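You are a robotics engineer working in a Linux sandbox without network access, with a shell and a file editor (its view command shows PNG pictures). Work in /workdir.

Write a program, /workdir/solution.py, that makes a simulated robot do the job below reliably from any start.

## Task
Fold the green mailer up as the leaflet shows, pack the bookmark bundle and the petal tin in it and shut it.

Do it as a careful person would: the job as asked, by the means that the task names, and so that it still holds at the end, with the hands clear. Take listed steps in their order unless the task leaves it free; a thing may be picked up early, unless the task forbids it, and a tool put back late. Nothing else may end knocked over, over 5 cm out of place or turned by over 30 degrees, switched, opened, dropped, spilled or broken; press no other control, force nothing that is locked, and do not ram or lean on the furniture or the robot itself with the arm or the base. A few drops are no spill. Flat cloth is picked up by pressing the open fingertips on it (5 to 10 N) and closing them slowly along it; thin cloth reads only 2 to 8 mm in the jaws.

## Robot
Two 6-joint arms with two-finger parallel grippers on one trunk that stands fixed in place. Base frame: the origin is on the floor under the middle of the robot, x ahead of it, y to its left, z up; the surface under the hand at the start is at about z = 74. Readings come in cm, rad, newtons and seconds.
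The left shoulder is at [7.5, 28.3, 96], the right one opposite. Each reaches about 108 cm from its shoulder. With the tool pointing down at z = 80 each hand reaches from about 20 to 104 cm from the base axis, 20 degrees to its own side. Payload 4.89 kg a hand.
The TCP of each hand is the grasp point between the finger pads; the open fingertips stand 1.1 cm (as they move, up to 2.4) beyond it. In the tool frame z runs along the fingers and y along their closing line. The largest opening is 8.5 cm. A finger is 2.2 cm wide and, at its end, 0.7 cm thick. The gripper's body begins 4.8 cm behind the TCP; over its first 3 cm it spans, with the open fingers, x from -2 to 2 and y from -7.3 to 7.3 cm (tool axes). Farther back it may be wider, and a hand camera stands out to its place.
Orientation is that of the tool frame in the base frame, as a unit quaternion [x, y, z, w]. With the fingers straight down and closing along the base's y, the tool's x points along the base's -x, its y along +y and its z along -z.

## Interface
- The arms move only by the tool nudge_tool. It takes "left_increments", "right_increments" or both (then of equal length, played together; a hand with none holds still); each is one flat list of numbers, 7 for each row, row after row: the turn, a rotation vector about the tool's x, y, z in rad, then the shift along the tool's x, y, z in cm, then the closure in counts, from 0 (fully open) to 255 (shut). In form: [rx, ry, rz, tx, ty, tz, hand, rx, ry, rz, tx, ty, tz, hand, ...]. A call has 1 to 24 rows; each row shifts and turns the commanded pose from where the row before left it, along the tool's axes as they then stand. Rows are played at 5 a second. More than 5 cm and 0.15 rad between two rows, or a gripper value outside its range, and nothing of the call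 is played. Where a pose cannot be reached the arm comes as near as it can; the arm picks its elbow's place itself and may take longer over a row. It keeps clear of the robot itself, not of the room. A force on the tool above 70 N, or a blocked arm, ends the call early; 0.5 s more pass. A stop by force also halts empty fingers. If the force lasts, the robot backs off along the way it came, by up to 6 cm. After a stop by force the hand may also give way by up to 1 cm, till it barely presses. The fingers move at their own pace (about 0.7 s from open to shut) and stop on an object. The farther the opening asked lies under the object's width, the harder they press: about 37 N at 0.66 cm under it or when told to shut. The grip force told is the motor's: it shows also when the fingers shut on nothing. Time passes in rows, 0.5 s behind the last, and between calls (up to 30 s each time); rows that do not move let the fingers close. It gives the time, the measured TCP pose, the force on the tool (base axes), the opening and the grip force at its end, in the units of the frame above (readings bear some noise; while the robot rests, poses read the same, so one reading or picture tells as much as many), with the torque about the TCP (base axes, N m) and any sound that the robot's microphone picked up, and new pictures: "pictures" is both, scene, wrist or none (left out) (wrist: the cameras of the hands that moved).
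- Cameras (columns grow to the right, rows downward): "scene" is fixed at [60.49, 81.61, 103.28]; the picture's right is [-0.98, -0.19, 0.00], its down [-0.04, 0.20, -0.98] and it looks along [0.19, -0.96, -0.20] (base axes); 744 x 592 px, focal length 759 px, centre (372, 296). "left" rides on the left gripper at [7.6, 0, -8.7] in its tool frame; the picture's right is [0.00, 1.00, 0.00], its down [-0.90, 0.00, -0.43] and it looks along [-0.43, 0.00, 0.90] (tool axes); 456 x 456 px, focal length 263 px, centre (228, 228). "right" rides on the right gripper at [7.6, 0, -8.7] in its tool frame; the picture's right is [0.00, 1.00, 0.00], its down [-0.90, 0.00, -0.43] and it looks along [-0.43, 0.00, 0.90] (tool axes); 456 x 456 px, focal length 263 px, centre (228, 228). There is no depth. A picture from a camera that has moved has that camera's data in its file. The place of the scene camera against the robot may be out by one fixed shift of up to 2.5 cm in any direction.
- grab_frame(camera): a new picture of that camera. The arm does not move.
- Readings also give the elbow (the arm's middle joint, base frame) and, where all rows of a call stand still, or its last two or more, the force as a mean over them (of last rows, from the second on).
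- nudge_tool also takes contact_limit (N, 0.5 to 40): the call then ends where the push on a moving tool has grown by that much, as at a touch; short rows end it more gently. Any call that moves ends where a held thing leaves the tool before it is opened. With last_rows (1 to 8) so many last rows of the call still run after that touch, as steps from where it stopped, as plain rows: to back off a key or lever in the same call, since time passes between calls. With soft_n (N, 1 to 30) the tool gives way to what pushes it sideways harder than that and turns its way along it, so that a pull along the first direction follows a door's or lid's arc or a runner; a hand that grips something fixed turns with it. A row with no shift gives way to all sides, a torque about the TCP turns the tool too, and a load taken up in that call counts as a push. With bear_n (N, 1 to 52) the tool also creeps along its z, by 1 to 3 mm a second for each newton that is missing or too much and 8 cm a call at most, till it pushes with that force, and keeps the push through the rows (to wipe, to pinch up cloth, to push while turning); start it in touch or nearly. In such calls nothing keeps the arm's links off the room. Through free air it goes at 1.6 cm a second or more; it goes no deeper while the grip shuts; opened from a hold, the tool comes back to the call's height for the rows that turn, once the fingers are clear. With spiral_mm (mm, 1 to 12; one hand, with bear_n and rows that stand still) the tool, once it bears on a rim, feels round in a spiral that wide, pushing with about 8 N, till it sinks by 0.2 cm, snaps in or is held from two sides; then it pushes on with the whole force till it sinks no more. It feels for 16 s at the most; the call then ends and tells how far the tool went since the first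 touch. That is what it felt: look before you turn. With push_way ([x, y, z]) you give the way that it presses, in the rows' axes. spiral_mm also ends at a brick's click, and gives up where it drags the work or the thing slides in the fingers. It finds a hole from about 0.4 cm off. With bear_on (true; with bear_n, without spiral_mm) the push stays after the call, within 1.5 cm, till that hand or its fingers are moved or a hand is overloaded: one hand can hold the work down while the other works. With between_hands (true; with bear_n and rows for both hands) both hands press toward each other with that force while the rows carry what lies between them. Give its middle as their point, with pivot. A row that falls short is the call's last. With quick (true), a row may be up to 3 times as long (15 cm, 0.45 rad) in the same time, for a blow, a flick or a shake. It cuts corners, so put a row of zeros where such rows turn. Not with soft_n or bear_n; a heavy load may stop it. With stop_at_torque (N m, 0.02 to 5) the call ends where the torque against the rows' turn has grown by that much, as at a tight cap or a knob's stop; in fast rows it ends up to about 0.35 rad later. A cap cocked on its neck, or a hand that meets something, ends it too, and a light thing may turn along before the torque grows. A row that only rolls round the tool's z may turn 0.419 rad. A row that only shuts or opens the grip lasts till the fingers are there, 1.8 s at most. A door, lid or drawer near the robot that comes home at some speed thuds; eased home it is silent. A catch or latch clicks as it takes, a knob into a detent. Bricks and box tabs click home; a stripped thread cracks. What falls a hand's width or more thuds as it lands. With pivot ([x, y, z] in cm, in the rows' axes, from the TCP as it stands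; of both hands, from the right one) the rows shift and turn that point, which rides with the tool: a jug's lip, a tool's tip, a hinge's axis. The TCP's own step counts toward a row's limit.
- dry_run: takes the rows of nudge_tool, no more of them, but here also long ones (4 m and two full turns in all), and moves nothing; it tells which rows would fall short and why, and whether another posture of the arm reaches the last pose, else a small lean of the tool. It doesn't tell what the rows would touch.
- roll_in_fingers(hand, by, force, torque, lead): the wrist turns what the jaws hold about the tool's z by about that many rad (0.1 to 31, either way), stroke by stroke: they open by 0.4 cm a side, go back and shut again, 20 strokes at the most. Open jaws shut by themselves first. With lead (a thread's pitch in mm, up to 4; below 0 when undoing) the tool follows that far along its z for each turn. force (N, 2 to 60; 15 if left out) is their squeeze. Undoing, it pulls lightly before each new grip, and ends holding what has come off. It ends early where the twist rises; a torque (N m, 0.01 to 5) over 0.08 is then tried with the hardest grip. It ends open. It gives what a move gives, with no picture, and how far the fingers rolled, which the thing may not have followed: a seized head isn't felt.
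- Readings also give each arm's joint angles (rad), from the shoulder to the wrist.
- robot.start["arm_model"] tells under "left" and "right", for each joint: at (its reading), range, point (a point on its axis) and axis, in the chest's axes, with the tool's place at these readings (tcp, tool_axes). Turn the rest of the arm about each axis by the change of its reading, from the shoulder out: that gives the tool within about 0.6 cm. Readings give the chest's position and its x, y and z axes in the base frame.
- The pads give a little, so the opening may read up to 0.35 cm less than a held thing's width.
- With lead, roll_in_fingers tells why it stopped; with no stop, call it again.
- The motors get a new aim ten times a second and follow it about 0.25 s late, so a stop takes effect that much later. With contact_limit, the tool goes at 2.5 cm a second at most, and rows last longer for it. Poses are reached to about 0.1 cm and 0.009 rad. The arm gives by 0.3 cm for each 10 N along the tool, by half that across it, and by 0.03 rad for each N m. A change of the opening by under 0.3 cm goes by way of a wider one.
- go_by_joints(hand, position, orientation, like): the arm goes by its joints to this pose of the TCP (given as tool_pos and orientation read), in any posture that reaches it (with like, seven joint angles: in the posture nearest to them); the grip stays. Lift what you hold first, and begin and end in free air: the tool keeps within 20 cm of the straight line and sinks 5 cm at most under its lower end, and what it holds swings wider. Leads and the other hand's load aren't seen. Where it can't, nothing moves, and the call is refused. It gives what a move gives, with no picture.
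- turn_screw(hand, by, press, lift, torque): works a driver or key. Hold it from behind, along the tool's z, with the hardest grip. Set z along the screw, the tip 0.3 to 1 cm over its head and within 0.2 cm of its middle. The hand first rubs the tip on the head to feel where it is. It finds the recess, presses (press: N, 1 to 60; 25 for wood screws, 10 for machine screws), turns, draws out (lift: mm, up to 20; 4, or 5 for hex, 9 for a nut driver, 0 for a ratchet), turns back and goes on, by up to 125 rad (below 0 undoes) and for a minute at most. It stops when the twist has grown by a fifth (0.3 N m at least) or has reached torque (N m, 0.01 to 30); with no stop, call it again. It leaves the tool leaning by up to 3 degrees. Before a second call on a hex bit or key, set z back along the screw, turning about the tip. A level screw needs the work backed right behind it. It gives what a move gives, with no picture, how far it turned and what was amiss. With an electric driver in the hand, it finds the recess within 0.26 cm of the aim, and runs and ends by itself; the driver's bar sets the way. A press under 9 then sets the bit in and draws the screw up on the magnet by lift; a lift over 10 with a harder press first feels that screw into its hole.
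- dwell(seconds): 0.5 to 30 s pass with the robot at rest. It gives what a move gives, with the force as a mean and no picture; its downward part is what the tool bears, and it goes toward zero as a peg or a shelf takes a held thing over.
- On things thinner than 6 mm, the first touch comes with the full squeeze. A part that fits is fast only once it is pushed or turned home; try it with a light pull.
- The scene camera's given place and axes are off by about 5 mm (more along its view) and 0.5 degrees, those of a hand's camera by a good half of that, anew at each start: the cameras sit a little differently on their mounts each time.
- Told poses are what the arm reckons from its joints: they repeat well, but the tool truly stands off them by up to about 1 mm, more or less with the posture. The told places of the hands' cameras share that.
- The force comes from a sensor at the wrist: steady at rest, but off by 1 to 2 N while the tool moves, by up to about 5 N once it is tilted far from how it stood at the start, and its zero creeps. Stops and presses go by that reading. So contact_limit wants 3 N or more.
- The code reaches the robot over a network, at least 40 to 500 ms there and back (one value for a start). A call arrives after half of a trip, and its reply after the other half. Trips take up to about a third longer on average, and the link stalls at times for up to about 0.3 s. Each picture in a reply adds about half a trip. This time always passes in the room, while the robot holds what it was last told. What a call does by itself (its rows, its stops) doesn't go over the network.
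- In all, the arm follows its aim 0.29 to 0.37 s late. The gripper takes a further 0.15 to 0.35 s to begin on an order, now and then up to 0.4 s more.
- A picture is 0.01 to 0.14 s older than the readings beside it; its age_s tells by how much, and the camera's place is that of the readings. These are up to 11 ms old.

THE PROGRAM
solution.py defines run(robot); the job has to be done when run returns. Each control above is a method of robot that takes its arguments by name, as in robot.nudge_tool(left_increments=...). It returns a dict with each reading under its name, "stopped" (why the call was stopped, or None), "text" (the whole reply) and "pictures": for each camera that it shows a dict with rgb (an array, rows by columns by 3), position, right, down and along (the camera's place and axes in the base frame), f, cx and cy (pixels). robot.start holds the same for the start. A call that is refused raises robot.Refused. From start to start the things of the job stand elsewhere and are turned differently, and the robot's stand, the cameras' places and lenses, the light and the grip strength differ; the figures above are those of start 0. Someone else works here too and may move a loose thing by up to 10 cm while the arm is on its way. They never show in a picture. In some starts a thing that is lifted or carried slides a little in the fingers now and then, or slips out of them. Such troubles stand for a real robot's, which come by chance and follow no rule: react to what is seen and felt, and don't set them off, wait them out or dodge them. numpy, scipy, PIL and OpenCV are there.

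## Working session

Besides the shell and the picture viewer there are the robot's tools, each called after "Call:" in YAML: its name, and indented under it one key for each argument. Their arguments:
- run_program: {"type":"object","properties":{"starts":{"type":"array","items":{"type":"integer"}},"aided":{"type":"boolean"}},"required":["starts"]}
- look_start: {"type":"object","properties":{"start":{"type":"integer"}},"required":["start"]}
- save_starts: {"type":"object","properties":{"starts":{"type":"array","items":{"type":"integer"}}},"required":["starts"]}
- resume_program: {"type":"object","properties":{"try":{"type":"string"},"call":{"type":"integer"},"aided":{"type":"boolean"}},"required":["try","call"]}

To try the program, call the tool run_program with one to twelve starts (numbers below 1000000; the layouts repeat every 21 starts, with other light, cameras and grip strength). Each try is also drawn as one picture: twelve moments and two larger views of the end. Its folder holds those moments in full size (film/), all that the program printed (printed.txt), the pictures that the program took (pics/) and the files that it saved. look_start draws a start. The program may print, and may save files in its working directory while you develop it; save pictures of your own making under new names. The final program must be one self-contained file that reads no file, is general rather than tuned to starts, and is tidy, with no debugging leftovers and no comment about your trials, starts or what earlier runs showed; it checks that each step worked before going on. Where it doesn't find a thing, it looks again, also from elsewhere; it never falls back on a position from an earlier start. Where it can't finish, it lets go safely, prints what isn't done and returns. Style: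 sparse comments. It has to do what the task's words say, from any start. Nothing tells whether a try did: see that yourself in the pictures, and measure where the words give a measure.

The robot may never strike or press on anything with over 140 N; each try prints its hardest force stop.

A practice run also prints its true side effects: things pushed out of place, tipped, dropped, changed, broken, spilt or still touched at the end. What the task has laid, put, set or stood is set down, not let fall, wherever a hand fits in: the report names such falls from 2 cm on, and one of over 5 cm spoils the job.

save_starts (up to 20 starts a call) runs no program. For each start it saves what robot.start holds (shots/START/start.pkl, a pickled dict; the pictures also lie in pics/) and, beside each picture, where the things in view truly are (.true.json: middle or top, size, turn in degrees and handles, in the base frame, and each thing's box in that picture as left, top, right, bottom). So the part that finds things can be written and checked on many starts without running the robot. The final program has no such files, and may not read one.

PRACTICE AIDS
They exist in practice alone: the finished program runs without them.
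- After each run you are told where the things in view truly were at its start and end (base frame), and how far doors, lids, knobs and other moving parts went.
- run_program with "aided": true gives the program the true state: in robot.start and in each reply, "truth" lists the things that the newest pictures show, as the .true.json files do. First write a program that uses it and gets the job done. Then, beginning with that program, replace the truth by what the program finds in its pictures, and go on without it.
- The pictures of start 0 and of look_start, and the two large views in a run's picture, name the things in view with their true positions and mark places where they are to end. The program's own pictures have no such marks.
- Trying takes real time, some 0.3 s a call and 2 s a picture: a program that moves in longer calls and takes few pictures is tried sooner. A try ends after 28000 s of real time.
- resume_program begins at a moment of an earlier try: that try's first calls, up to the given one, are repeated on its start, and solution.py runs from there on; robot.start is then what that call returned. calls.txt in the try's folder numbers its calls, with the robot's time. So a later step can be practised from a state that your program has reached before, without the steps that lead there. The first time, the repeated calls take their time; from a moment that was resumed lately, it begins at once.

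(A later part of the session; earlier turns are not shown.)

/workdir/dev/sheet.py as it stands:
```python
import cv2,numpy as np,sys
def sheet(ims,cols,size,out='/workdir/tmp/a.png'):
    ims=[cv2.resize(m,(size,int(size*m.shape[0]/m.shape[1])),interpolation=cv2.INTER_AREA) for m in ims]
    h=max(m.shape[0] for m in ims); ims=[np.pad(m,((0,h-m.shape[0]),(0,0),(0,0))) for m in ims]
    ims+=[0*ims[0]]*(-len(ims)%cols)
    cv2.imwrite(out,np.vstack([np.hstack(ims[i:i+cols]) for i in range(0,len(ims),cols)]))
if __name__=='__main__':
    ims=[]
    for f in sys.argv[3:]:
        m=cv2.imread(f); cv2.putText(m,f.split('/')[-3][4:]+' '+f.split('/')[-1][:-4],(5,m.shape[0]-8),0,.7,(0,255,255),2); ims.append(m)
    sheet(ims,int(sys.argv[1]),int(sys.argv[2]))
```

Call:
run_program:
  starts: [2,3,12,0,1,4,8,13]
  aided: true

```text
start 2: the program ran to its end; ended at 789 s after 326 calls; force stops 0; side effects: petal tin was dropped, not set down; bookmark bundle was let fall 3 cm into its place; petal tin was let fall 7 cm into its place; picture: runs/071_start2/film.png
truly, at the start (base frame, cm): green mailer middle [82.0, -6.5, 74.1], turned 145.0 degrees; bookmark bundle middle [100.7, 21.5, 74.8], turned -113.0 degrees; green mailer inside top [81.8, -6.8, 74.3], turned 145.0 degrees; petal tin middle [75.0, -39.1, 74.9], turned 134.0 degrees; green mailer tuck flap middle [67.7, -26.9, 74.1], turned to -0.0 degrees (shut 90.0, open 0.0); green mailer right lid wing middle [63.8, -14.5, 74.1], turned to 0.0 degrees (shut 90.0, open 0.0); green mailer lid middle [72.3, -20.3, 74.1], turned to -0.0 degrees (shut 90.0, open 0.0); green mailer left lid wing middle [80.7, -26.4, 74.1], turned to 0.0 degrees (shut 90.0, open 0.0); green mailer back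 wall middle [77.1, -13.5, 74.1], turned to -0.0 degrees (shut 90.0, open 0.0); green mailer right back ear middle [67.8, -6.8, 74.1], turned to 0.0 degrees (shut 90.0, open 0.0); green mailer left back ear middle [86.6, -20.0, 74.1], turned to 0.0 degrees (shut 90.0, open 0.0)
truly, at the end (base frame, cm): green mailer middle [74.3, 14.3, 74.1], turned -89.0 degrees; bookmark bundle middle [72.1, 15.3, 75.1], turned 91.0 degrees; petal tin middle [72.2, 8.3, 76.8], turned 165.0 degrees; green mailer left wall top middle [74.2, 23.3, 79.9], turned to 91.3 degrees (shut 90.0, open 0.0)
truly, parts that move: green mailer tuck flap turns from 90 (shut) to 0 (open) degrees: -0 at the start, -0 to 1.1 on the way, 0.7 at the end; green mailer right lid wing turns from 90 (shut) to 0 (open) degrees: 0 at the start, 0 to 0.2 on the way, 0.2 at the end; green mailer lid turns from 90 (shut) to 0 (open) degrees: -0 at the start, -1.6 to 6.1 on the way, -1 at the end; green mailer left lid wing turns from 90 (shut) to 0 (open) degrees: 0 at the start, 0 to 0 on the way, 0 at the end; green mailer back wall turns from 90 (shut) to 0 (open) degrees: -0 at the start, -0.1 to 135.6 on the way, 87.3 at the end; green mailer right back ear turns from 90 (shut) to 0 (open) degrees: 0 at the start, -1.8 to 160 on the way, 89.5 at the end; green mailer left back ear turns from 90 (shut) to 0 (open) degrees: 0 at the start, -1.8 to 164.1 on the way, 89.5 at the end; green mailer front wall turns from 90 (shut) to 0 (open) degrees: 0 at the start, 0 to 134.4 on the way, 86.6 at the end

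start 3: the program ran to its end; ended at 898 s after 335 calls; force stops 1, the hardest at 70 N; side effects: petal tin was dropped, not set down; bookmark bundle was let fall 5 cm into its place; petal tin was let fall 6 cm into its place; picture: runs/071_start3/film.png
truly, at the start (base frame, cm): green mailer middle [80.2, -22.5, 74.1], turned 22.0 degrees; bookmark bundle middle [79.6, 24.1, 74.8], turned 62.0 degrees; green mailer inside top [80.1, -22.1, 74.3], turned 22.0 degrees; petal tin middle [75.2, -43.4, 74.9], turned 10.0 degrees; green mailer left inner wall middle [63.0, -29.6, 74.1], turned to 0.0 degrees (shut 90.0, open 0.0); green mailer left wall top middle [65.9, -28.4, 74.1], turned to 0.0 degrees (shut 90.0, open 0.0); green mailer left outer wall middle [68.9, -27.1, 74.1], turned to -0.0 degrees (shut 90.0, open 0.0); green mailer left front ear middle [72.8, -34.6, 74.1], turned to -0.0 degrees (shut 90.0, open 0.0); green mailer left back ear middle [66.4, -19.1, 74.1], turned to 0.0 degrees (shut 90.0, open 0.0); green mailer tuck flap middle [70.8, 0.6, 74.1], turned to -0.0 degrees (shut 90.0, open 0.0); green mailer left lid wing middle [64.2, -10.7, 74.1], turned to 0.0 degrees (shut 90.0, open 0.0); green mailer front wall middle [83.5, -30.4, 74.1], turned to 0.0 degrees (shut 90.0, open 0.0); green mailer back wall middle [77.0, -14.6, 74.1], turned to -0.0 degrees (shut 90.0, open 0.0); green mailer lid middle [73.8, -6.8, 74.1], turned to -0.0 degrees (shut 90.0, open 0.0); green mailer right lid wing middle [83.3, -2.8, 74.1], turned to 0.0 degrees (shut 90.0, open 0.0)
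truly, at the end (base frame, cm): green mailer middle [69.6, 6.3, 74.1], turned -89.0 degrees; bookmark bundle middle [67.4, 6.7, 75.1], turned -87.0 degrees; green mailer inside top [70.0, 6.4, 74.3], turned -89.0 degrees; petal tin middle [68.1, -0.8, 76.9], turned 3.0 degrees; green mailer tuck flap middle [75.5, 6.5, 93.5], turned to 0.3 degrees (shut 90.0, open 0.0); green mailer right lid wing middle [73.4, -1.8, 85.6], turned to 88.5 degrees (shut 90.0, open 0.0); green mailer left lid wing middle [75.1, 16.8, 85.5], turned to 0.0 degrees (shut 90.0, open 0.0); green mailer lid middle [75.4, 6.5, 85.4], turned to -1.1 degrees (shut 90.0, open 0.0); green mailer left wall top middle [69.3, 15.4, 80.0], turned to 88.3 degrees (shut 90.0, open 0.0); green mailer right wall top middle [69.8, -2.7, 80.0], turned to 87.2 degrees (shut 90.0, open 0.0); green mailer left front ear middle [66.0, 15.3, 77.1], turned to 89.5 degrees (shut 90.0, open 0.0); green mailer right front ear middle [66.4, -2.7, 77.1], turned to 89.5 degrees (shut 90.0, open 0.0); green mailer left outer wall middle [69.3, 15.7, 77.1], turned to 89.5 degrees (shut 90.0, open 0.0); green mailer left inner wall middle [69.4, 15.0, 77.1], turned to 91.0 degrees (shut 90.0, open 0.0); green mailer right inner wall middle [69.8, -2.3, 77.1], turned to 92.1 degrees (shut 90.0, open 0.0); green mailer right outer wall middle [69.8, -3.0, 77.1], turned to 89.5 degrees (shut 90.0, open 0.0)
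truly, parts that move: green mailer left inner wall turns from 90 (shut) to 0 (open) degrees: 0 at the start, 0 to 109.4 on the way, 91 at the end; green mailer left wall top turns from 90 (shut) to 0 (open) degrees: 0 at the start, 0 to 98.3 on the way, 88.3 at the end; green mailer left outer wall turns from 90 (shut) to 0 (open) degrees: -0 at the start, -0.3 to 90.2 on the way, 89.5 at the end; green mailer left front ear turns from 90 (shut) to 0 (open) degrees: -0 at the start, -5.8 to 166.1 on the way, 89.5 at the end; green mailer left back ear turns from 90 (shut) to 0 (open) degrees: 0 at the start, -4.2 to 161 on the way, 89.5 at the end; green mailer tuck flap turns from 90 (shut) to 0 (open) degrees: -0 at the start, -0 to 1.1 on the way, 0.3 at the end; green mailer left lid wing turns from 90 (shut) to 0 (open) degrees: 0 at the start, 0 to 0 on the way, 0 at the end; green mailer front wall turns from 90 (shut) to 0 (open) degrees: 0 at the start, 0 to 137.6 on the way, 86.6 at the end

start 12: the program ran to its end; ended at 853 s after 332 calls; force stops 0; side effects: bookmark bundle was let fall 4 cm into its place; picture: runs/071_start12/film.png
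truly, at the start (base frame, cm): green mailer middle [84.5, -5.1, 74.1], turned 123.0 degrees; bookmark bundle middle [81.2, 28.7, 74.8], turned -153.0 degrees; green mailer inside top [84.1, -5.3, 74.3], turned 123.0 degrees; petal tin middle [79.5, -47.3, 74.9], turned -95.0 degrees; green mailer tuck flap middle [63.6, -18.8, 74.1], turned to -0.0 degrees (shut 90.0, open 0.0); green mailer right inner wall middle [74.2, 10.5, 74.1], turned to 0.0 degrees (shut 90.0, open 0.0); green mailer right wall top middle [75.9, 7.9, 74.1], turned to 0.0 degrees (shut 90.0, open 0.0); green mailer left lid wing middle [75.9, -23.1, 74.1], turned to 0.0 degrees (shut 90.0, open 0.0); green mailer lid middle [70.3, -14.4, 74.1], turned to -0.0 degrees (shut 90.0, open 0.0); green mailer right back ear middle [71.1, -0.1, 74.1], turned to 0.0 degrees (shut 90.0, open 0.0); green mailer right outer wall middle [77.7, 5.2, 74.1], turned to -0.0 degrees (shut 90.0, open 0.0); green mailer right lid wing middle [64.5, -5.8, 74.1], turned to 0.0 degrees (shut 90.0, open 0.0); green mailer right front ear middle [85.1, 9.2, 74.1], turned to -0.0 degrees (shut 90.0, open 0.0); green mailer left back ear middle [83.8, -19.3, 74.1], turned to 0.0 degrees (shut 90.0, open 0.0); green mailer back wall middle [77.3, -9.8, 74.1], turned to -0.0 degrees (shut 90.0, open 0.0)
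truly, at the end (base frame, cm): green mailer middle [73.7, 15.2, 74.1], turned -90.0 degrees; bookmark bundle middle [71.1, 16.1, 75.1], turned 90.0 degrees; petal tin middle [71.2, 8.7, 76.9], turned 0.0 degrees; green mailer left front ear middle [70.3, 24.2, 77.1], turned to 89.5 degrees (shut 90.0, open 0.0); green mailer left wall top middle [73.7, 24.2, 79.9], turned to 92.1 degrees (shut 90.0, open 0.0); green mailer left lid wing middle [79.9, 25.6, 85.5], turned to 0.2 degrees (shut 90.0, open 0.0)
truly, parts that move: green mailer tuck flap turns from 90 (shut) to 0 (open) degrees: -0 at the start, -0 to 1.1 on the way, 0.6 at the end; green mailer right inner wall turns from 90 (shut) to 0 (open) degrees: 0 at the start, 0 to 108.2 on the way, 88.1 at the end; green mailer right wall top turns from 90 (shut) to 0 (open) degrees: 0 at the start, -0.1 to 98.1 on the way, 91.2 at the end; green mailer left lid wing turns from 90 (shut) to 0 (open) degrees: 0 at the start, 0 to 0.2 on the way, 0.2 at the end; green mailer lid turns from 90 (shut) to 0 (open) degrees: -0 at the start, -2 to 6.1 on the way, -0.8 at the end; green mailer right back ear turns from 90 (shut) to 0 (open) degrees: 0 at the start, -2.7 to 161.3 on the way, 89.5 at the end; green mailer right outer wall turns from 90 (shut) to 0 (open) degrees: -0 at the start, -0 to 90.3 on the way, 89.5 at the end; green mailer right lid wing turns from 90 (shut) to 0 (open) degrees: 0 at the start, 0 to 0 on the way, 0 at the end

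start 0: the program ran to its end; ended at 658 s after 276 calls; force stops 0; side effects: petal tin was dropped, not set down; bookmark bundle was let fall 5 cm into its place; petal tin was let fall 6 cm into its place; picture: runs/071_start0/film.png
truly, at the start (base frame, cm): green mailer middle [78.6, 5.4, 74.1], turned -137.0 degrees; bookmark bundle middle [74.5, 26.1, 74.8], turned -166.0 degrees; green mailer inside top [78.8, 5.1, 74.3], turned -137.0 degrees; petal tin middle [86.8, -25.2, 74.9], turned -115.0 degrees; green mailer front wall middle [72.8, 11.7, 74.1], turned to 0.0 degrees (shut 90.0, open 0.0); green mailer right inner wall middle [64.8, -7.2, 74.1], turned to 0.0 degrees (shut 90.0, open 0.0); green mailer left front ear middle [81.3, 19.4, 74.1], turned to -0.0 degrees (shut 90.0, open 0.0); green mailer right wall top middle [67.2, -5.0, 74.1], turned to 0.0 degrees (shut 90.0, open 0.0); green mailer right back ear middle [75.8, -8.5, 74.1], turned to 0.0 degrees (shut 90.0, open 0.0); green mailer right front ear middle [64.4, 3.9, 74.1], turned to -0.0 degrees (shut 90.0, open 0.0); green mailer right outer wall middle [69.5, -2.9, 74.1], turned to -0.0 degrees (shut 90.0, open 0.0); green mailer right lid wing middle [82.5, -14.1, 74.1], turned to 0.0 degrees (shut 90.0, open 0.0); green mailer left outer wall middle [87.6, 13.7, 74.1], turned to -0.0 degrees (shut 90.0, open 0.0)
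truly, at the end (base frame, cm): green mailer middle [69.2, 6.0, 74.1], turned -90.0 degrees; bookmark bundle middle [67.1, 7.8, 75.1], turned 90.0 degrees; green mailer inside top [69.6, 6.0, 74.3], turned -90.0 degrees; petal tin middle [67.2, 0.3, 76.5], turned -116.0 degrees; green mailer right wall top middle [69.2, -3.0, 80.0], turned to 90.5 degrees (shut 90.0, open 0.0); green mailer right lid wing middle [75.4, -4.3, 85.5], turned to 0.1 degrees (shut 90.0, open 0.0); green mailer right inner wall middle [69.2, -2.6, 77.1], turned to 88.8 degrees (shut 90.0, open 0.0); green mailer right front ear middle [65.9, -3.0, 77.1], turned to 89.5 degrees (shut 90.0, open 0.0); green mailer right outer wall middle [69.2, -3.3, 77.1], turned to 89.5 degrees (shut 90.0, open 0.0); green mailer lid middle [75.4, 6.0, 85.4], turned to -0.4 degrees (shut 90.0, open 0.0); green mailer right back ear middle [72.5, -3.0, 77.0], turned to 89.5 degrees (shut 90.0, open 0.0); green mailer front wall middle [63.3, 6.0, 77.0], turned to 86.3 degrees (shut 90.0, open 0.0); green mailer tuck flap middle [75.8, 6.0, 93.4], turned to 0.7 degrees (shut 90.0, open 0.0); green mailer back wall middle [75.0, 6.0, 77.1], turned to 87.2 degrees (shut 90.0, open 0.0); green mailer left wall top middle [69.1, 15.1, 79.9], turned to 92.7 degrees (shut 90.0, open 0.0); green mailer left inner wall middle [69.1, 14.7, 77.1], turned to 86.5 degrees (shut 90.0, open 0.0)
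truly, parts that move: green mailer front wall turns from 90 (shut) to 0 (open) degrees: 0 at the start, 0 to 136.4 on the way, 86.3 at the end; green mailer right inner wall turns from 90 (shut) to 0 (open) degrees: 0 at the start, 0 to 108.4 on the way, 88.8 at the end; green mailer left front ear turns from 90 (shut) to 0 (open) degrees: -0 at the start, -3.5 to 167 on the way, 89.5 at the end; green mailer right wall top turns from 90 (shut) to 0 (open) degrees: 0 at the start, 0 to 98 on the way, 90.5 at the end; green mailer right back ear turns from 90 (shut) to 0 (open) degrees: 0 at the start, -2.2 to 161.7 on the way, 89.5 at the end; green mailer right front ear turns from 90 (shut) to 0 (open) degrees: -0 at the start, -3.5 to 162.6 on the way, 89.5 at the end; green mailer right outer wall turns from 90 (shut) to 0 (open) degrees: -0 at the start, -0 to 90.4 on the way, 89.5 at the end; green mailer right lid wing turns from 90 (shut) to 0 (open) degrees: 0 at the start, 0 to 0.1 on the way, 0.1 at the end

start 1: the program ran to its end; ended at 777 s after 295 calls; force stops 0; side effects: gift mailer lid is still touched; petal tin was dropped, not set down; bookmark bundle was let fall 4 cm into its place; petal tin was let fall 7 cm into its place; picture: runs/071_start1/film.png
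truly, at the start (base frame, cm): green mailer middle [86.4, 2.2, 74.1], turned 129.0 degrees; bookmark bundle middle [86.8, 32.1, 74.8], turned -32.0 degrees; green mailer inside top [86.1, 1.9, 74.3], turned 129.0 degrees; petal tin middle [93.2, -31.1, 74.9], turned 129.0 degrees; green mailer tuck flap middle [67.1, -13.6, 74.1], turned to -0.0 degrees (shut 90.0, open 0.0); green mailer right inner wall middle [74.6, 16.6, 74.1], turned to 0.0 degrees (shut 90.0, open 0.0); green mailer right wall top middle [76.6, 14.2, 74.1], turned to 0.0 degrees (shut 90.0, open 0.0); green mailer right outer wall middle [78.6, 11.7, 74.1], turned to -0.0 degrees (shut 90.0, open 0.0); green mailer left lid wing middle [79.7, -16.6, 74.1], turned to 0.0 degrees (shut 90.0, open 0.0); green mailer lid middle [73.3, -8.6, 74.1], turned to -0.0 degrees (shut 90.0, open 0.0); green mailer right back ear middle [72.6, 5.7, 74.1], turned to 0.0 degrees (shut 90.0, open 0.0); green mailer right front ear middle [85.6, 16.4, 74.1], turned to -0.0 degrees (shut 90.0, open 0.0); green mailer right lid wing middle [66.7, -0.6, 74.1], turned to 0.0 degrees (shut 90.0, open 0.0); green mailer back wall middle [79.8, -3.3, 74.1], turned to -0.0 degrees (shut 90.0, open 0.0); green mailer left back ear middle [87.1, -12.0, 74.1], turned to 0.0 degrees (shut 90.0, open 0.0); green mailer front wall middle [93.0, 7.6, 74.1], turned to 0.0 degrees (shut 90.0, open 0.0)
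truly, at the end (base frame, cm): green mailer middle [69.0, 6.8, 74.1], turned -91.0 degrees; bookmark bundle middle [66.9, 8.8, 75.1], turned -91.0 degrees; petal tin middle [68.6, 1.2, 76.5], turned -156.0 degrees; green mailer tuck flap middle [63.9, 6.9, 79.2], turned to 92.8 degrees (shut 90.0, open 0.0); green mailer lid middle [69.5, 6.8, 80.8], turned to 83.1 degrees (shut 90.0, open 0.0); green mailer front wall middle [63.2, 6.9, 77.0], turned to 86.6 degrees (shut 90.0, open 0.0); green mailer right lid wing middle [68.9, -1.5, 78.8], turned to 88.6 degrees (shut 90.0, open 0.0); green mailer right wall top middle [68.8, -2.2, 80.0], turned to 85.8 degrees (shut 90.0, open 0.0); green mailer left lid wing middle [69.3, 15.0, 78.8], turned to 90.1 degrees (shut 90.0, open 0.0); green mailer left wall top middle [69.2, 15.8, 80.0], turned to 90.0 degrees (shut 90.0, open 0.0); green mailer right front ear middle [65.5, -2.1, 77.1], turned to 89.5 degrees (shut 90.0, open 0.0); green mailer left front ear middle [65.9, 15.9, 77.1], turned to 89.5 degrees (shut 90.0, open 0.0); green mailer right inner wall middle [68.9, -1.8, 77.2], turned to 93.5 degrees (shut 90.0, open 0.0); green mailer back wall middle [74.8, 6.7, 77.1], turned to 87.4 degrees (shut 90.0, open 0.0); green mailer right outer wall middle [68.8, -2.6, 77.1], turned to 89.5 degrees (shut 90.0, open 0.0); green mailer left outer wall middle [69.3, 16.2, 77.1], turned to 89.5 degrees (shut 90.0, open 0.0)
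truly, parts that move: green mailer tuck flap turns from 90 (shut) to 0 (open) degrees: -0 at the start, -0 to 106.8 on the way, 92.8 at the end; green mailer right inner wall turns from 90 (shut) to 0 (open) degrees: 0 at the start, 0 to 109.1 on the way, 93.5 at the end; green mailer right wall top turns from 90 (shut) to 0 (open) degrees: 0 at the start, 0 to 92.1 on the way, 85.8 at the end; green mailer right outer wall turns from 90 (shut) to 0 (open) degrees: -0 at the start, -0 to 90.4 on the way, 89.5 at the end; green mailer left lid wing turns from 90 (shut) to 0 (open) degrees: 0 at the start, 0 to 172 on the way, 90.1 at the end; green mailer lid turns from 90 (shut) to 0 (open) degrees: -0 at the start, -6.5 to 83.2 on the way, 83.1 at the end; green mailer right back ear turns from 90 (shut) to 0 (open) degrees: 0 at the start, -3.7 to 162.5 on the way, 89.5 at the end; green mailer right front ear turns from 90 (shut) to 0 (open) degrees: -0 at the start, -3.1 to 163.2 on the way, 89.5 at the end

start 4: the program ran to its end; ended at 902 s after 348 calls; force stops 0; side effects: bookmark bundle was let fall 3 cm into its place; picture: runs/071_start4/film.png
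truly, at the start (base frame, cm): green mailer middle [71.0, -3.9, 74.1], turned -75.0 degrees; bookmark bundle middle [91.1, 27.3, 74.8], turned -129.0 degrees; green mailer inside top [71.4, -3.8, 74.3], turned -75.0 degrees; petal tin middle [95.1, -18.8, 74.9], turned -4.0 degrees; green mailer right front ear middle [65.9, -17.2, 74.1], turned to -0.0 degrees (shut 90.0, open 0.0); green mailer front wall middle [62.7, -6.2, 74.1], turned to 0.0 degrees (shut 90.0, open 0.0); green mailer right outer wall middle [74.2, -15.8, 74.1], turned to -0.0 degrees (shut 90.0, open 0.0); green mailer right wall top middle [75.0, -18.9, 74.1], turned to 0.0 degrees (shut 90.0, open 0.0); green mailer right inner wall middle [75.9, -21.9, 74.1], turned to 0.0 degrees (shut 90.0, open 0.0); green mailer right back ear middle [82.1, -12.8, 74.1], turned to 0.0 degrees (shut 90.0, open 0.0); green mailer left front ear middle [59.8, 4.9, 74.1], turned to -0.0 degrees (shut 90.0, open 0.0); green mailer back wall middle [79.2, -1.7, 74.1], turned to -0.0 degrees (shut 90.0, open 0.0); green mailer left inner wall middle [66.1, 14.1, 74.1], turned to 0.0 degrees (shut 90.0, open 0.0); green mailer left outer wall middle [67.7, 7.9, 74.1], turned to -0.0 degrees (shut 90.0, open 0.0); green mailer left wall top middle [66.9, 11.0, 74.1], turned to 0.0 degrees (shut 90.0, open 0.0); green mailer left back ear middle [76.1, 9.3, 74.1], turned to 0.0 degrees (shut 90.0, open 0.0)
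truly, at the end (base frame, cm): green mailer middle [69.3, 6.5, 74.1], turned -91.0 degrees; bookmark bundle middle [67.4, 7.5, 75.1], turned 89.0 degrees; green mailer lid middle [69.8, 6.5, 80.0], turned to 92.9 degrees (shut 90.0, open 0.0); green mailer tuck flap middle [64.1, 6.6, 77.5], turned to 85.7 degrees (shut 90.0, open 0.0); green mailer left wall top middle [69.4, 15.6, 79.9], turned to 90.7 degrees (shut 90.0, open 0.0); green mailer right wall top middle [69.2, -2.5, 80.0], turned to 89.1 degrees (shut 90.0, open 0.0); green mailer front wall middle [63.5, 6.6, 77.0], turned to 86.1 degrees (shut 90.0, open 0.0); green mailer left lid wing middle [69.8, 14.7, 77.9], turned to 89.7 degrees (shut 90.0, open 0.0); green mailer right lid wing middle [69.6, -1.7, 77.9], turned to 89.1 degrees (shut 90.0, open 0.0); green mailer left front ear middle [66.1, 15.6, 77.1], turned to 89.5 degrees (shut 90.0, open 0.0); green mailer right front ear middle [65.9, -2.4, 77.1], turned to 89.5 degrees (shut 90.0, open 0.0); green mailer left inner wall middle [69.4, 15.2, 77.1], turned to 88.6 degrees (shut 90.0, open 0.0); green mailer right inner wall middle [69.2, -2.1, 77.1], turned to 90.2 degrees (shut 90.0, open 0.0); green mailer back wall middle [75.1, 6.5, 77.1], turned to 86.6 degrees (shut 90.0, open 0.0); green mailer left outer wall middle [69.5, 15.9, 77.1], turned to 89.5 degrees (shut 90.0, open 0.0); green mailer right outer wall middle [69.2, -2.8, 77.1], turned to 89.5 degrees (shut 90.0, open 0.0)
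truly, parts that move: green mailer right front ear turns from 90 (shut) to 0 (open) degrees: -0 at the start, -3.1 to 167 on the way, 89.5 at the end; green mailer front wall turns from 90 (shut) to 0 (open) degrees: 0 at the start, 0 to 136.1 on the way, 86.1 at the end; green mailer right outer wall turns from 90 (shut) to 0 (open) degrees: -0 at the start, -0 to 90.4 on the way, 89.5 at the end; green mailer right wall top turns from 90 (shut) to 0 (open) degrees: 0 at the start, 0 to 98 on the way, 89.1 at the end; green mailer right inner wall turns from 90 (shut) to 0 (open) degrees: 0 at the start, 0 to 109 on the way, 90.2 at the end; green mailer right back ear turns from 90 (shut) to 0 (open) degrees: 0 at the start, -3.5 to 159.2 on the way, 89.5 at the end; green mailer left front ear turns from 90 (shut) to 0 (open) degrees: -0 at the start, -3.1 to 161.1 on the way, 89.5 at the end; green mailer back wall turns from 90 (shut) to 0 (open) degrees: -0 at the start, -0 to 136.7 on the way, 86.6 at the end

start 8: the program ran to its end; ended at 830 s after 295 calls; force stops 0; side effects: petal tin was dropped, not set down; petal tin was let fall 6 cm into its place; picture: runs/071_start8/film.png
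truly, at the start (base frame, cm): green mailer middle [73.6, -9.5, 74.1], turned -124.0 degrees; bookmark bundle middle [81.2, 25.7, 74.8], turned -36.0 degrees; green mailer inside top [73.9, -9.7, 74.3], turned -124.0 degrees; petal tin middle [67.9, -37.8, 74.9], turned 56.0 degrees; green mailer left front ear middle [72.9, 4.7, 74.1], turned to -0.0 degrees (shut 90.0, open 0.0); green mailer right inner wall middle [63.2, -25.1, 74.1], turned to 0.0 degrees (shut 90.0, open 0.0); green mailer right wall top middle [65.0, -22.4, 74.1], turned to 0.0 degrees (shut 90.0, open 0.0); green mailer right back ear middle [74.2, -23.7, 74.1], turned to 0.0 degrees (shut 90.0, open 0.0); green mailer left inner wall middle [83.9, 6.1, 74.1], turned to 0.0 degrees (shut 90.0, open 0.0); green mailer right outer wall middle [66.8, -19.7, 74.1], turned to -0.0 degrees (shut 90.0, open 0.0); green mailer left wall top middle [82.1, 3.4, 74.1], turned to 0.0 degrees (shut 90.0, open 0.0); green mailer right lid wing middle [82.1, -27.5, 74.1], turned to 0.0 degrees (shut 90.0, open 0.0); green mailer left outer wall middle [80.3, 0.7, 74.1], turned to -0.0 degrees (shut 90.0, open 0.0); green mailer front wall middle [66.5, -4.8, 74.1], turned to 0.0 degrees (shut 90.0, open 0.0); green mailer right front ear middle [60.2, -14.4, 74.1], turned to -0.0 degrees (shut 90.0, open 0.0); green mailer back wall middle [80.7, -14.2, 74.1], turned to -0.0 degrees (shut 90.0, open 0.0)
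truly, at the end (base frame, cm): green mailer middle [68.5, 6.5, 74.1], turned -91.0 degrees; green mailer lid middle [68.9, 6.5, 80.0], turned to 92.2 degrees (shut 90.0, open 0.0); green mailer tuck flap middle [63.3, 6.6, 77.5], turned to 86.4 degrees (shut 90.0, open 0.0); green mailer right wall top middle [68.3, -2.5, 80.0], turned to 89.3 degrees (shut 90.0, open 0.0); green mailer left wall top middle [68.6, 15.5, 79.9], turned to 91.5 degrees (shut 90.0, open 0.0); green mailer front wall middle [62.6, 6.6, 77.0], turned to 86.2 degrees (shut 90.0, open 0.0); green mailer right lid wing middle [68.7, -1.7, 77.9], turned to 89.6 degrees (shut 90.0, open 0.0); green mailer left lid wing middle [68.9, 14.7, 77.9], turned to 90.4 degrees (shut 90.0, open 0.0); green mailer right front ear middle [65.0, -2.4, 77.1], turned to 89.5 degrees (shut 90.0, open 0.0); green mailer right inner wall middle [68.3, -2.1, 77.1], turned to 90.0 degrees (shut 90.0, open 0.0); green mailer left front ear middle [65.3, 15.6, 77.1], turned to 89.5 degrees (shut 90.0, open 0.0); green mailer back wall middle [74.3, 6.4, 77.1], turned to 87.1 degrees (shut 90.0, open 0.0); green mailer left inner wall middle [68.6, 15.2, 77.1], turned to 87.8 degrees (shut 90.0, open 0.0); green mailer right outer wall middle [68.3, -2.8, 77.1], turned to 89.5 degrees (shut 90.0, open 0.0); green mailer left outer wall middle [68.6, 15.9, 77.1], turned to 89.5 degrees (shut 90.0, open 0.0)
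truly, parts that move: green mailer left front ear turns from 90 (shut) to 0 (open) degrees: -0 at the start, -0.7 to 164.2 on the way, 89.5 at the end; green mailer right inner wall turns from 90 (shut) to 0 (open) degrees: 0 at the start, -0.1 to 110.2 on the way, 90 at the end; green mailer right wall top turns from 90 (shut) to 0 (open) degrees: 0 at the start, -0.1 to 97.9 on the way, 89.3 at the end; green mailer right back ear turns from 90 (shut) to 0 (open) degrees: 0 at the start, -1.9 to 162.5 on the way, 89.5 at the end; green mailer left inner wall turns from 90 (shut) to 0 (open) degrees: 0 at the start, 0 to 110 on the way, 87.8 at the end; green mailer right outer wall turns from 90 (shut) to 0 (open) degrees: -0 at the start, -0 to 90.4 on the way, 89.5 at the end; green mailer left wall top turns from 90 (shut) to 0 (open) degrees: 0 at the start, 0 to 98.7 on the way, 91.5 at the end; green mailer right lid wing turns from 90 (shut) to 0 (open) degrees: 0 at the start, 0 to 171.3 on the way, 89.6 at the end

start 13: the program ran to its end; ended at 805 s after 298 calls; force stops 0; side effects: gift mailer lid is still touched; bookmark bundle was let fall 4 cm into its place; picture: runs/071_start13/film.png
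truly, at the start (base frame, cm): green mailer middle [76.0, -11.6, 74.1], turned -50.0 degrees; bookmark bundle middle [73.3, 18.9, 74.8], turned 1.0 degrees; green mailer inside top [76.3, -11.4, 74.3], turned -50.0 degrees; petal tin middle [72.4, -46.0, 74.9], turned -90.0 degrees; green mailer left inner wall middle [64.1, 2.7, 74.1], turned to 0.0 degrees (shut 90.0, open 0.0); green mailer left wall top middle [66.1, 0.3, 74.1], turned to 0.0 degrees (shut 90.0, open 0.0); green mailer left back ear middle [75.1, 2.6, 74.1], turned to 0.0 degrees (shut 90.0, open 0.0); green mailer left outer wall middle [68.2, -2.2, 74.1], turned to -0.0 degrees (shut 90.0, open 0.0); green mailer left lid wing middle [82.5, 7.2, 74.1], turned to 0.0 degrees (shut 90.0, open 0.0); green mailer left front ear middle [62.2, -8.2, 74.1], turned to -0.0 degrees (shut 90.0, open 0.0); green mailer right front ear middle [76.9, -25.8, 74.1], turned to -0.0 degrees (shut 90.0, open 0.0); green mailer back wall middle [82.6, -6.1, 74.1], turned to -0.0 degrees (shut 90.0, open 0.0); green mailer lid middle [89.0, -0.8, 74.1], turned to -0.0 degrees (shut 90.0, open 0.0)
truly, at the end (base frame, cm): green mailer middle [68.8, 6.3, 74.1], turned -91.0 degrees; bookmark bundle middle [66.8, 8.2, 75.1], turned -92.0 degrees; petal tin middle [66.8, 0.6, 76.4], turned 67.0 degrees; green mailer tuck flap middle [63.5, 6.4, 79.3], turned to 92.9 degrees (shut 90.0, open 0.0); green mailer lid middle [69.2, 6.3, 80.9], turned to 81.9 degrees (shut 90.0, open 0.0); green mailer front wall middle [62.9, 6.4, 77.0], turned to 84.4 degrees (shut 90.0, open 0.0); green mailer left lid wing middle [68.8, 14.6, 78.8], turned to 88.6 degrees (shut 90.0, open 0.0); green mailer left wall top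 middle [68.9, 15.3, 79.9], turned to 91.1 degrees (shut 90.0, open 0.0); green mailer right lid wing middle [68.6, -1.9, 78.8], turned to 88.6 degrees (shut 90.0, open 0.0); green mailer right wall top middle [68.7, -2.7, 80.0], turned to 89.2 degrees (shut 90.0, open 0.0); green mailer left front ear middle [65.5, 15.4, 77.1], turned to 89.4 degrees (shut 90.0, open 0.0); green mailer right front ear middle [65.2, -2.6, 77.1], turned to 89.4 degrees (shut 90.0, open 0.0); green mailer back wall middle [74.5, 6.3, 77.1], turned to 88.3 degrees (shut 90.0, open 0.0); green mailer right inner wall middle [68.7, -2.3, 77.1], turned to 90.1 degrees (shut 90.0, open 0.0); green mailer left outer wall middle [68.9, 15.7, 77.1], turned to 89.5 degrees (shut 90.0, open 0.0); green mailer right outer wall middle [68.7, -3.0, 77.1], turned to 89.5 degrees (shut 90.0, open 0.0)
truly, parts that move: green mailer left inner wall turns from 90 (shut) to 0 (open) degrees: 0 at the start, 0 to 110.7 on the way, 88.2 at the end; green mailer left wall top turns from 90 (shut) to 0 (open) degrees: 0 at the start, 0 to 98.5 on the way, 91.1 at the end; green mailer left back ear turns from 90 (shut) to 0 (open) degrees: 0 at the start, -2.4 to 160.8 on the way, 89.5 at the end; green mailer left outer wall turns from 90 (shut) to 0 (open) degrees: -0 at the start, -0 to 90.1 on the way, 89.5 at the end; green mailer left lid wing turns from 90 (shut) to 0 (open) degrees: 0 at the start, 0 to 170.9 on the way, 88.6 at the end; green mailer left front ear turns from 90 (shut) to 0 (open) degrees: -0 at the start, -2.4 to 165.4 on the way, 89.4 at the end; green mailer right front ear turns from 90 (shut) to 0 (open) degrees: -0 at the start, -2.4 to 165 on the way, 89.4 at the end; green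 mailer back wall turns from 90 (shut) to 0 (open) degrees: -0 at the start, -0 to 136 on the way, 88.3 at the end
```

```bash
cd /workdir; dev/logs 071 "INJ|packed|clear|SETB|TROUB|cage|NOTE.*(stop|force)" 170 | cut -c1-170
```

```text
== 071_start0
#23 45s cage (([16., -8]), 0) (([-16., 8]), 1) to [65.41 5.94] -90
#174 455s packed bookmark bundle False bundle [-33.7 12.9 0.8] t0 al tin [31.8 17.1 0.9] t0
#185 486s INJECTED bookmark bundle 5.2 bundle [-4.7 -2 4.5] t32 al tin [31.8 17.1 0.9] t0
#191 493s packed M 69.4 6.5 -90 Li=86 B=87 | err 0.06 0.03 0.6 Lt-3 Li+3
#192 493s packed bookmark bundle False bundle [-4.7 -2.1 4.5] t32 al tin [31.8 17 0.9] t0
#192 493s clear_wall -1
#209 546s packed M 69.3 -2.4 -89 Li=86 B=87 | err 0.11 -0.05 0.1 Lt-3 Li+3
#210 546s packed bookmark bundle True bundle [-1.8 -2 1.1] t0 al tin [23 17.1 0.9] t0
#219 573s packed petal tin False bundle [-1.9 -2.1 1.1] t0 al tin [31.2 17.5 0.9] t0
#229 598s INJECTED petal tin 6.0 bundle [-1.9 -2.1 1.1] t0 al tin [5.7 -2 2.5] t31
#235 606s packed M 69.2 6.0 -90 Li=86 B=87 | err 0.07 -0.01 0.3 Lt-3 Li+3
#236 606s packed petal tin True bundle [-1.9 -2.1 1.1] t0 al tin [5.7 -2 2.5] t31
#239 610s packed M 69.2 6.0 -90 Li=86 B=87 | err 0.07 -0.02 0.3 Lt-3 Li+3
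#240 610s packed petal tin False bundle [-1.9 -2.1 1.1] t0 al tin [5.7 -2 2.5] t31
#276 658s TROUBLE Trouble("the petal tin can't be gripped") pick:1067 < put_in:1393 < <lambda>:1404 < insist:899 < pack:1404 < <lambda>:888 < run:1602
== 071_start1
#24 54s cage (([-11., 23]), 0) (([17., -8]), 0) to [73.12 11.26] 192
#33 73s cage (([11., 23]), 0) (([-16., -8]), 0) to [66.45 7.7] -103
#41 87s cage (([16., -8]), 0) (([-16., 8]), 0) to [64.61 6.51] -89
#192 499s packed bookmark bundle False bundle [-27.3 17.5 0.8] t0 al tin [38.2 24 0.9] t0
#202 529s INJECTED bookmark bundle 5.6 bundle [-5.4 -2 4.8] t36
#208 536s packed M 69.2 7.0 -90 F=87 B=85 | err -0.10 0.06 -0.1 
#209 536s packed bookmark bundle False bundle [-5.4 -2 4.8] t36 al tin [38.1 24 0.9] t0
#209 536s clear_wall -1
#226 589s packed M 69.0 -1.8 -91 Rt=87 B=85 | err -0.06 0.13 0.5 Rt+3 Ri-3
#227 589s packed bookmark bundle True bundle [-1.7 -1.8 1.1] t0 al tin [29.1 24.3 0.9] t0
#236 616s packed petal tin False bundle [-1.8 -2 1.1] t0 al tin [37.5 24.9 0.9] t0
#246 643s INJECTED petal tin 8.3 bundle [-1.8 -2 1.1] t0 al tin [5.8 -1.7 2.5] t149
#252 650s packed M 68.5 6.5 -91 Rt=87 B=85 | err -0.06 0.06 0.6 Rt+3 Ri-3
#253 650s packed petal tin True bundle [-1.7 -2 1.1] t0 al tin [5.9 -1.7 2.5] t149
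#256 656s packed M 68.5 6.5 -91 Rt=87 B=85 | err -0.10 0.05 0.5 Rt+3 Ri-3
#257 656s packed petal tin True bundle [-1.7 -2 1.1] t0 al tin [5.9 -1.7 2.5] t149
 #286 NOTE stopped in row 8 (left hand): the held thing left the tool
 #288 NOTE stopped in row 3 (left hand): the held thing left the tool
#295 777s TROUBLE Setback("stopped in row 8 (left hand): the force on the tool changed by as much as was asked; the commanded pose now lies on the row's line, as far alon
== 071_start12
#24 58s cage (([-11., 23]), 0) (([17., -8]), 0) to [79.76 11.03] 177
#33 77s cage (([11., 23]), 0) (([-16., -7]), 1) to [74.92 8.95] -124
#41 94s cage (([16., -8]), 0) (([-16., 8]), 0) to [70.01 6.27] -90
#192 541s packed bookmark bundle False bundle [-33.8 14 0.8] t0 al tin [54.4 4.2 0.9] t0
#203 572s INJECTED bookmark bundle 7.4 bundle [-5 -2.1 4.6] t34 al tin [54.4 4.2 0.9] t0
#209 580s packed M 74.0 6.9 -89 F=86 Ri=87 Lt=93 Li=86 B=87 | err -0.08 0.09 0.1 Rt-3 Ri+3 Lt-3 Li+3
#210 580s packed bookmark bundle False bundle [-5 -2.1 4.6] t34 al tin [54.4 4.3 0.9] t0
#210 580s clear_wall -1
#227 637s packed M 74.1 -2.1 -89 Lt=93 Li=86 B=88 | err -0.10 -0.00 0.3 Lt-3 Li+3
#228 637s packed bookmark bundle True bundle [-1.8 -2.3 1.1] t0 al tin [45.4 4.3 0.9] t0
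#237 664s packed petal tin False bundle [-1.7 -2.4 1.1] t0 al tin [53.6 5.6 0.9] t0
#247 694s INJECTED petal tin 6.8 bundle [-1.7 -2.4 1.1] t0 al tin [6.7 -2.4 3.9] t65
#253 703s packed M 73.7 6.2 -90 Lt=93 Li=86 B=87 | err -0.10 0.08 0.1 Lt-3 Li+3
#254 703s packed petal tin False bundle [-1.7 -2.4 1.1] t0 al tin [6.7 -2.4 3.9] t65
#254 703s clear_wall 1
#271 756s packed M 73.7 15.2 -90 B=87 | err -0.07 0.11 0.4 
#272 756s packed petal tin False bundle [-0.8 -2.7 1.1] t0 al tin [6.6 -2.7 2.9] t90
#332 852s TROUBLE Trouble('the petal tin is out of sight') spot:1035 < spot:1592 < pick:1051 < put_in:1393 < <lambda>:1404 < insist:899 < pack:1404 < <lambda>:888 < run:1
== 071_start13
#23 46s cage (([16., -8]), 0) (([-10., 24]), 0) to [64.86 6.2] -90
 #160 NOTE stopped in row 24 (left hand): the held thing left the tool
#174 458s packed bookmark bundle False bundle [-32 13.7 0.8] t0 al tin [53.1 1.3 0.9] t0
#184 487s INJECTED bookmark bundle 6.7 bundle [-5.1 -2 4.7] t35 al tin [53.1 1.3 0.9] t0
#190 494s packed M 69.4 6.9 -88 Lt=93 Li=86 B=88 | err -0.13 0.08 -0.2 Lt-4 Li+4
#191 494s packed bookmark bundle False bundle [-5.1 -2 4.7] t35 al tin [53.1 1.2 0.9] t0
#191 494s clear_wall -1
#208 548s packed M 69.6 -1.9 -88 Lt=93 Li=86 B=87 | err -0.08 0.10 -0.1 Lt-4 Li+4
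#209 548s packed bookmark bundle True bundle [-1.7 -2.1 1.1] t0 al tin [44.2 1.2 0.9] t0
#218 575s packed petal tin False bundle [-1.7 -2 1.1] t0 al tin [52.2 3.7 0.9] t0
#228 603s INJECTED petal tin 9.0 bundle [-1.7 -2 1.1] t0 al tin [9.1 -2.3 7.1] t0
#234 610s packed M 68.7 6.1 -90 Lt=93 Li=86 B=88 | err -0.10 -0.05 0.1 Lt-4 Li+4
#235 610s packed petal tin False bundle [-1.7 -1.9 1.1] t0 al tin [9.1 -2.3 7.1] t0
#235 610s clear_wall 1
#252 660s packed M 68.6 15.1 -90 Li=87 B=88 | err -0.15 -0.02 0.1 Lt-3 Li+3
#253 660s packed petal tin True bundle [-0.8 -2 1.1] t0 al tin [6.1 -2.1 2.9] t133
 #291 NOTE stopped in row 3 (left hand): the held thing left the tool
#298 805s TROUBLE Setback("stopped in row 8 (left hand): the force on the tool changed by as much as was asked; the commanded pose now lies on the row's line, as far alon
== 071_start2
#30 67s cage (([-11., 23]), 0) (([17., -8]), 0) to [80.1 9.94] 177
#39 87s cage (([11., 23]), 0) (([-16., -7]), 1) to [74.84 7.78] -122
#47 104s cage (([16., -8]), 0) (([-16., 8]), 0) to [70.34 5.4] -91
#198 521s packed bookmark bundle False bundle [-32.7 17.6 0.8] t0 al tin [44.5 -0.2 0.9] t0
#209 552s INJECTED bookmark bundle 6.4 bundle [-4.9 -1.8 4.6] t34 al tin [44.5 -0.2 0.9] t0
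#215 561s packed M 74.8 5.3 -90 F=87 Li=86 B=87 | err -0.03 0.07 0.3 Lt-3 Li+3
#216 561s packed bookmark bundle False bundle [-4.9 -1.8 4.6] t34 al tin [44.4 -0.1 0.9] t0
#216 561s clear_wall -1
#233 613s packed M 74.9 -3.7 -90 Li=86 B=88 | err 0.02 -0.01 0.0 Lt-3 Li+3
#234 613s packed bookmark bundle True bundle [-1.8 -2 1.1] t0 al tin [35.4 0.1 0.9] t0
#243 639s packed petal tin False bundle [-1.8 -2.1 1.1] t0 al tin [44.4 0.8 0.9] t0
#253 664s INJECTED petal tin 6.1 bundle [-1.7 -2.1 1.1] t0 al tin [5.8 -2.1 2.5] t32
#259 672s packed M 74.2 5.3 -90 Li=86 B=87 | err -0.02 0.09 -0.1 Lt-3 Li+3
#260 672s packed petal tin False bundle [-1.7 -2.1 1.1] t0 al tin [5.8 -2.1 2.5] t32
#260 672s clear_wall 1
#277 722s packed M 74.3 14.3 -89 B=87 | err -0.04 0.03 -0.4 
#278 722s packed petal tin False bundle [-1 -2.2 1.1] t0 al tin [6 -2.2 2.8] t47
#326 788s TROUBLE Trouble('the petal tin is out of sight') spot:1035 < spot:1592 < pick:1051 < put_in:1393 < <lambda>:1404 < insist:899 < pack:1404 < <lambda>:888 < run:1
== 071_start3
#24 58s cage (([-16., -8]), 0) (([11., 23]), 0) to [72.67 1.99] -24
 #31 NOTE stopped in row 12 (left hand): the force on the tool passed its limit at 70 N (the readings are from after the stop)
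#31 73s SETBACK stopped in row 12 (left hand): the force on the tool passed its limit at 70 N (the readings are from after the stop); the commanded pose is now the measur
#40 93s cage (([16., -8]), 0) (([-10., 24]), 0) to [65.06 6.23] -90
#149 412s SETBACK the walls aren't upright square_walls:28<roll_first:2 g 0.00 0.30
#216 578s packed bookmark bundle False bundle [-31 18.8 0.8] t0 al tin [50.6 3.3 0.9] t0
#227 612s INJECTED bookmark bundle 4.5 bundle [-4.3 -2 4.4] t32 al tin [50.6 3.3 0.9] t0
#233 619s packed M 69.6 6.9 -88 Lt=93 Li=86 B=89 | err 0.00 0.13 0.4 Lt-4 Li+4
#234 619s packed bookmark bundle False bundle [-4.4 -1.9 4.4] t32 al tin [50.5 3.3 0.9] t0
#234 619s clear_wall -1
#251 672s packed M 70.0 -1.9 -88 Lt=93 Li=86 B=90 | err 0.04 0.04 0.7 Lt-4 Li+4
#252 672s packed bookmark bundle True bundle [-1.8 -1.9 1.1] t0 al tin [41.7 3.2 0.9] t0
#261 699s packed petal tin False bundle [-1.9 -1.9 1.1] t0 al tin [49.8 5.9 0.9] t0
#271 724s INJECTED petal tin 6.7 bundle [-1.9 -1.9 1.1] t0 al tin [6 -1.8 2.9] t90
#277 732s packed M 68.8 6.4 -90 Lt=93 Li=86 B=89 | err 0.06 0.13 0.4 Lt-4 Li+4
#278 732s packed petal tin False bundle [-1.9 -1.9 1.1] t0 al tin [6 -1.8 2.9] t90
#278 732s clear_wall 1
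#295 783s packed M 68.9 15.4 -89 B=90 | err 0.09 0.08 0.7 
#296 783s packed petal tin True bundle [-1.1 -2.1 1.1] t0 al tin [6.2 -2.6 2.9] t90
#313 842s SETBACK the grip missed check_grip:2<grab_wall:3<push_lid_flaps:5 g 3.80 0.95
#322 866s SETBACK the grip missed check_grip:2<grab_wall:3<push_lid_flaps:5 g 3.72 0.95
#331 892s SETBACK the grip missed check_grip:2<grab_wall:3<push_lid_flaps:5 g 3.72 0.95
#335 897s TROUBLE Trouble('a flap of the lid stays out') insist:904 < fold_lid_flaps:1455 < run:1602
== 071_start4
#23 43s cage (([16., 8]), 0) (([-16., -8]), 0) to [64.93 6.4] -89
#132 351s SETBACK the walls aren't upright square_walls:28<roll_first:2 g 0.00 0.33
#199 518s packed bookmark bundle False bundle [-29.1 22.1 0.8] t0 al tin [28.4 22.6 0.9] t0
#210 550s INJECTED bookmark bundle 6.6 bundle [-4.5 -2 4.5] t32 al tin [28.4 22.6 0.9] t0
#216 557s packed M 70.1 7.6 -86 F=87 Li=86 B=86 | err -0.05 0.25 0.6 Lt-3 Li+3
#217 557s packed bookmark bundle False bundle [-4.6 -2 4.5] t32 al tin [28.4 22.6 0.9] t0
#217 557s clear_wall -1
#234 610s packed M 71.0 -1.0 -84 Li=86 B=86 | err 0.05 0.25 -0.4 Lt-3 Li+3
#235 610s packed bookmark bundle True bundle [-1.8 -1.9 1.1] t0 al tin [20 22 0.9] t0
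#244 638s packed petal tin False bundle [-1.8 -2 1.1] t0 al tin [25.5 26 0.9] t0
#260 670s INJECTED petal tin 9.8 bundle [-1.8 -2 1.1] t0 al tin [23.1 -2.8 0.9] t0
#266 677s packed M 68.8 6.5 -90 Li=86 B=86 | err -0.02 0.15 0.4 Lt-3 Li+3
#267 677s packed petal tin False bundle [-1.8 -1.9 1.1] t0 al tin [23.1 -2.8 0.9] t0
#267 677s clear_wall 1
#284 726s packed M 68.9 15.5 -89 B=86 | err 0.03 0.17 -0.3 
#285 726s packed petal tin False bundle [-0.9 -2 1.1] t0 al tin [32 -3.1 0.9] t0
#301 760s packed M 68.9 15.5 -89 B=86 | err 0.04 0.15 -0.4 
#302 760s packed petal tin True bundle [-1 -1.9 1.1] t0 al tin [0 -0.1 2.9] t0
 #339 NOTE stopped in row 8 (left hand): the held thing left the tool
== 071_start8
#23 54s cage (([16., -8]), 0) (([-16., 8]), 1) to [64.28 6.39] -89
 #138 NOTE stopped in row 24 (right hand): the held thing left the tool
#174 491s packed bookmark bundle False bundle [-28 18.6 0.8] t0 al tin [44.3 -0.3 0.9] t0
 #181 NOTE stopped in row 12 (left hand): the held thing left the tool
#187 527s packed M 67.9 6.5 -90 Lt=93 Li=86 B=87 | err 0.02 0.09 0.1 Lt-4 Li+4
#188 527s packed bookmark bundle False bundle [-24.4 8.9 0.8] t0 al tin [44.3 -0.2 0.9] t0
#188 527s clear_wall -1
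#205 585s packed M 67.9 -2.6 -90 Lt=93 Li=86 B=87 | err 0.17 0.12 0.3 Lt-3 Li+4
#206 585s packed bookmark bundle False bundle [-33.6 9 0.8] t0 al tin [35 -0.3 0.9] t0
#225 632s packed M 67.6 -2.6 -90 Lt=93 Li=86 B=87 | err 0.19 0.09 0.1 Lt-3 Li+4
#226 632s packed bookmark bundle True bundle [0 0 1.1] t0 al tin [35 0.2 0.9] t0
#235 661s packed petal tin False bundle [0.1 0 1.1] t0 al tin [44.4 0.1 0.9] t0
#245 689s INJECTED petal tin 7.4 bundle [0.1 0 1.1] t0 al tin [3 -3.1 2.6] t144
#251 697s packed M 68.1 6.6 -90 Lt=93 Li=86 B=87 | err 0.10 0.08 -0.4 Lt-3 Li+4
#252 697s packed petal tin True bundle [0 0 1.1] t0 al tin [2.8 -3.1 2.6] t144
#255 704s packed M 68.1 6.6 -90 Lt=93 Li=86 B=87 | err 0.10 0.07 -0.4 Lt-3 Li+4
#256 704s packed petal tin True bundle [0 0 1.1] t0 al tin [2.8 -3 2.6] t144
 #285 NOTE stopped in row 8 (left hand): the held thing left the tool
 #286 NOTE stopped in row 4 (left hand): the held thing left the tool
```

```bash
cd /workdir; head -5 runs/071_start8/calls.txt | cut -c1-250; sed -n 178,184p runs/071_start8/calls.txt | cut -c1-250; cat dev/calls.py; python3 dev/sheet.py 4 400 $(ls runs/071_start3/film/* | head -4); ls runs/071_start3/film | head -20
```

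```text
1 2.5 s nudge_tool
2 2.9 s grab_frame
3 3.3 s grab_frame
4 9.1 s nudge_tool
5 13.2 s nudge_tool
178 509.3 s nudge_tool
179 512.0 s nudge_tool
180 514.5 s nudge_tool
181 517.6 s nudge_tool
182 519.8 s nudge_tool
183 522.1 s nudge_tool
184 523.6 s nudge_tool
import sys,glob
for run in sys.argv[2:]:
    L=[l.split() for l in open(f'/workdir/runs/{run}/calls.txt') if l[0].isdigit()]
    t=0;out=[]
    for l in L:
        d=float(l[1])-t;t=float(l[1])
        if int(l[0])>=int(sys.argv[1]): out.append('[%s]'%l[0] if l[3]=='grab_frame' else '%.1f'%d)
    print(run,' '.join(out)); print(' '.join(f.split('/')[-1][:5] for f in sorted(glob.glob(f'/workdir/runs/{run}/pics/*.png'))[-22:]))
00_0s.png
01_45s.png
02_86s.png
03_127s.png
04_185s.png
05_270s.png
06_347s.png
07_491s.png
08_625s.png
09_725s.png
10_788s.png
11_898s.png
```

```bash
cd /workdir; grep -H -A1 "held thing left" runs/0[3-7]*/log.txt | grep -A1 NOTE | grep -B1 -E "spot" | cut -c1-150 | head -40; echo; sed -n 1,12p runs/071_start3/log.txt | cut -c1-200; ls runs/071_start3/pics | head -20 | xargs
```

```text
runs/060_start118/log.txt:  #10 NOTE stopped in row 9 (left hand): the held thing left the tool
runs/060_start118/log.txt-#14 31s spot bundle [81.97 35.57] 3 err [ 0.07 -0.03] 0

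#3 2s DONE 0 find the mailer and the  cpu 3
#6 10s spot bundle [79.65 24.52] 63 err [0.05 0.42] 1
#15 35s spot bundle [87.24 39.12] 63 err [0.04 0.32] 0
#15 35s DONE 1 make room for folding cpu 11
#18 39s blank M 80.2 -22.5 0.0 22 t0 |  | err 0.27 -0.20 0.4 
#24 58s cage (array([-16.,  -8.]), 0) (array([11., 23.]), 0) to [72.67  1.99] -24
#27 61s blank M 72.6 2.0 0.1 -23 t0 |  | err 0.14 -0.05 0.2 
  #31 NOTE stopped in row 12 (left hand): the force on the tool passed its limit at 70 N (the readings are from after the stop)
#31 73s SETBACK stopped in row 12 (left hand): the force on the tool passed its limit at 70 N (the readings are from after the stop); the commanded pose is now the measured one slide_blank:20<slide_bl
#35 79s blank M 70.9 3.3 0.1 -41 t0 |  | err 0.43 0.03 -0.3 
#40 93s cage (array([16., -8.]), 0) (array([-10.,  24.]), 0) to [65.06  6.23] -90
#43 98s blank M 65.1 6.4 0.1 -89 t0 |  | err 0.21 0.18 0.7 
000_left.json 000_left.png 000_right.json 000_right.png 000_scene.json 000_scene.png 002_right.json 002_right.png 003_left.json 003_left.png 007_left.json 007_left.png 019_left.json 019_left.png 022_right.json 022_right.png 023_left.json 023_left.png 034_right.json 034_right.png
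```

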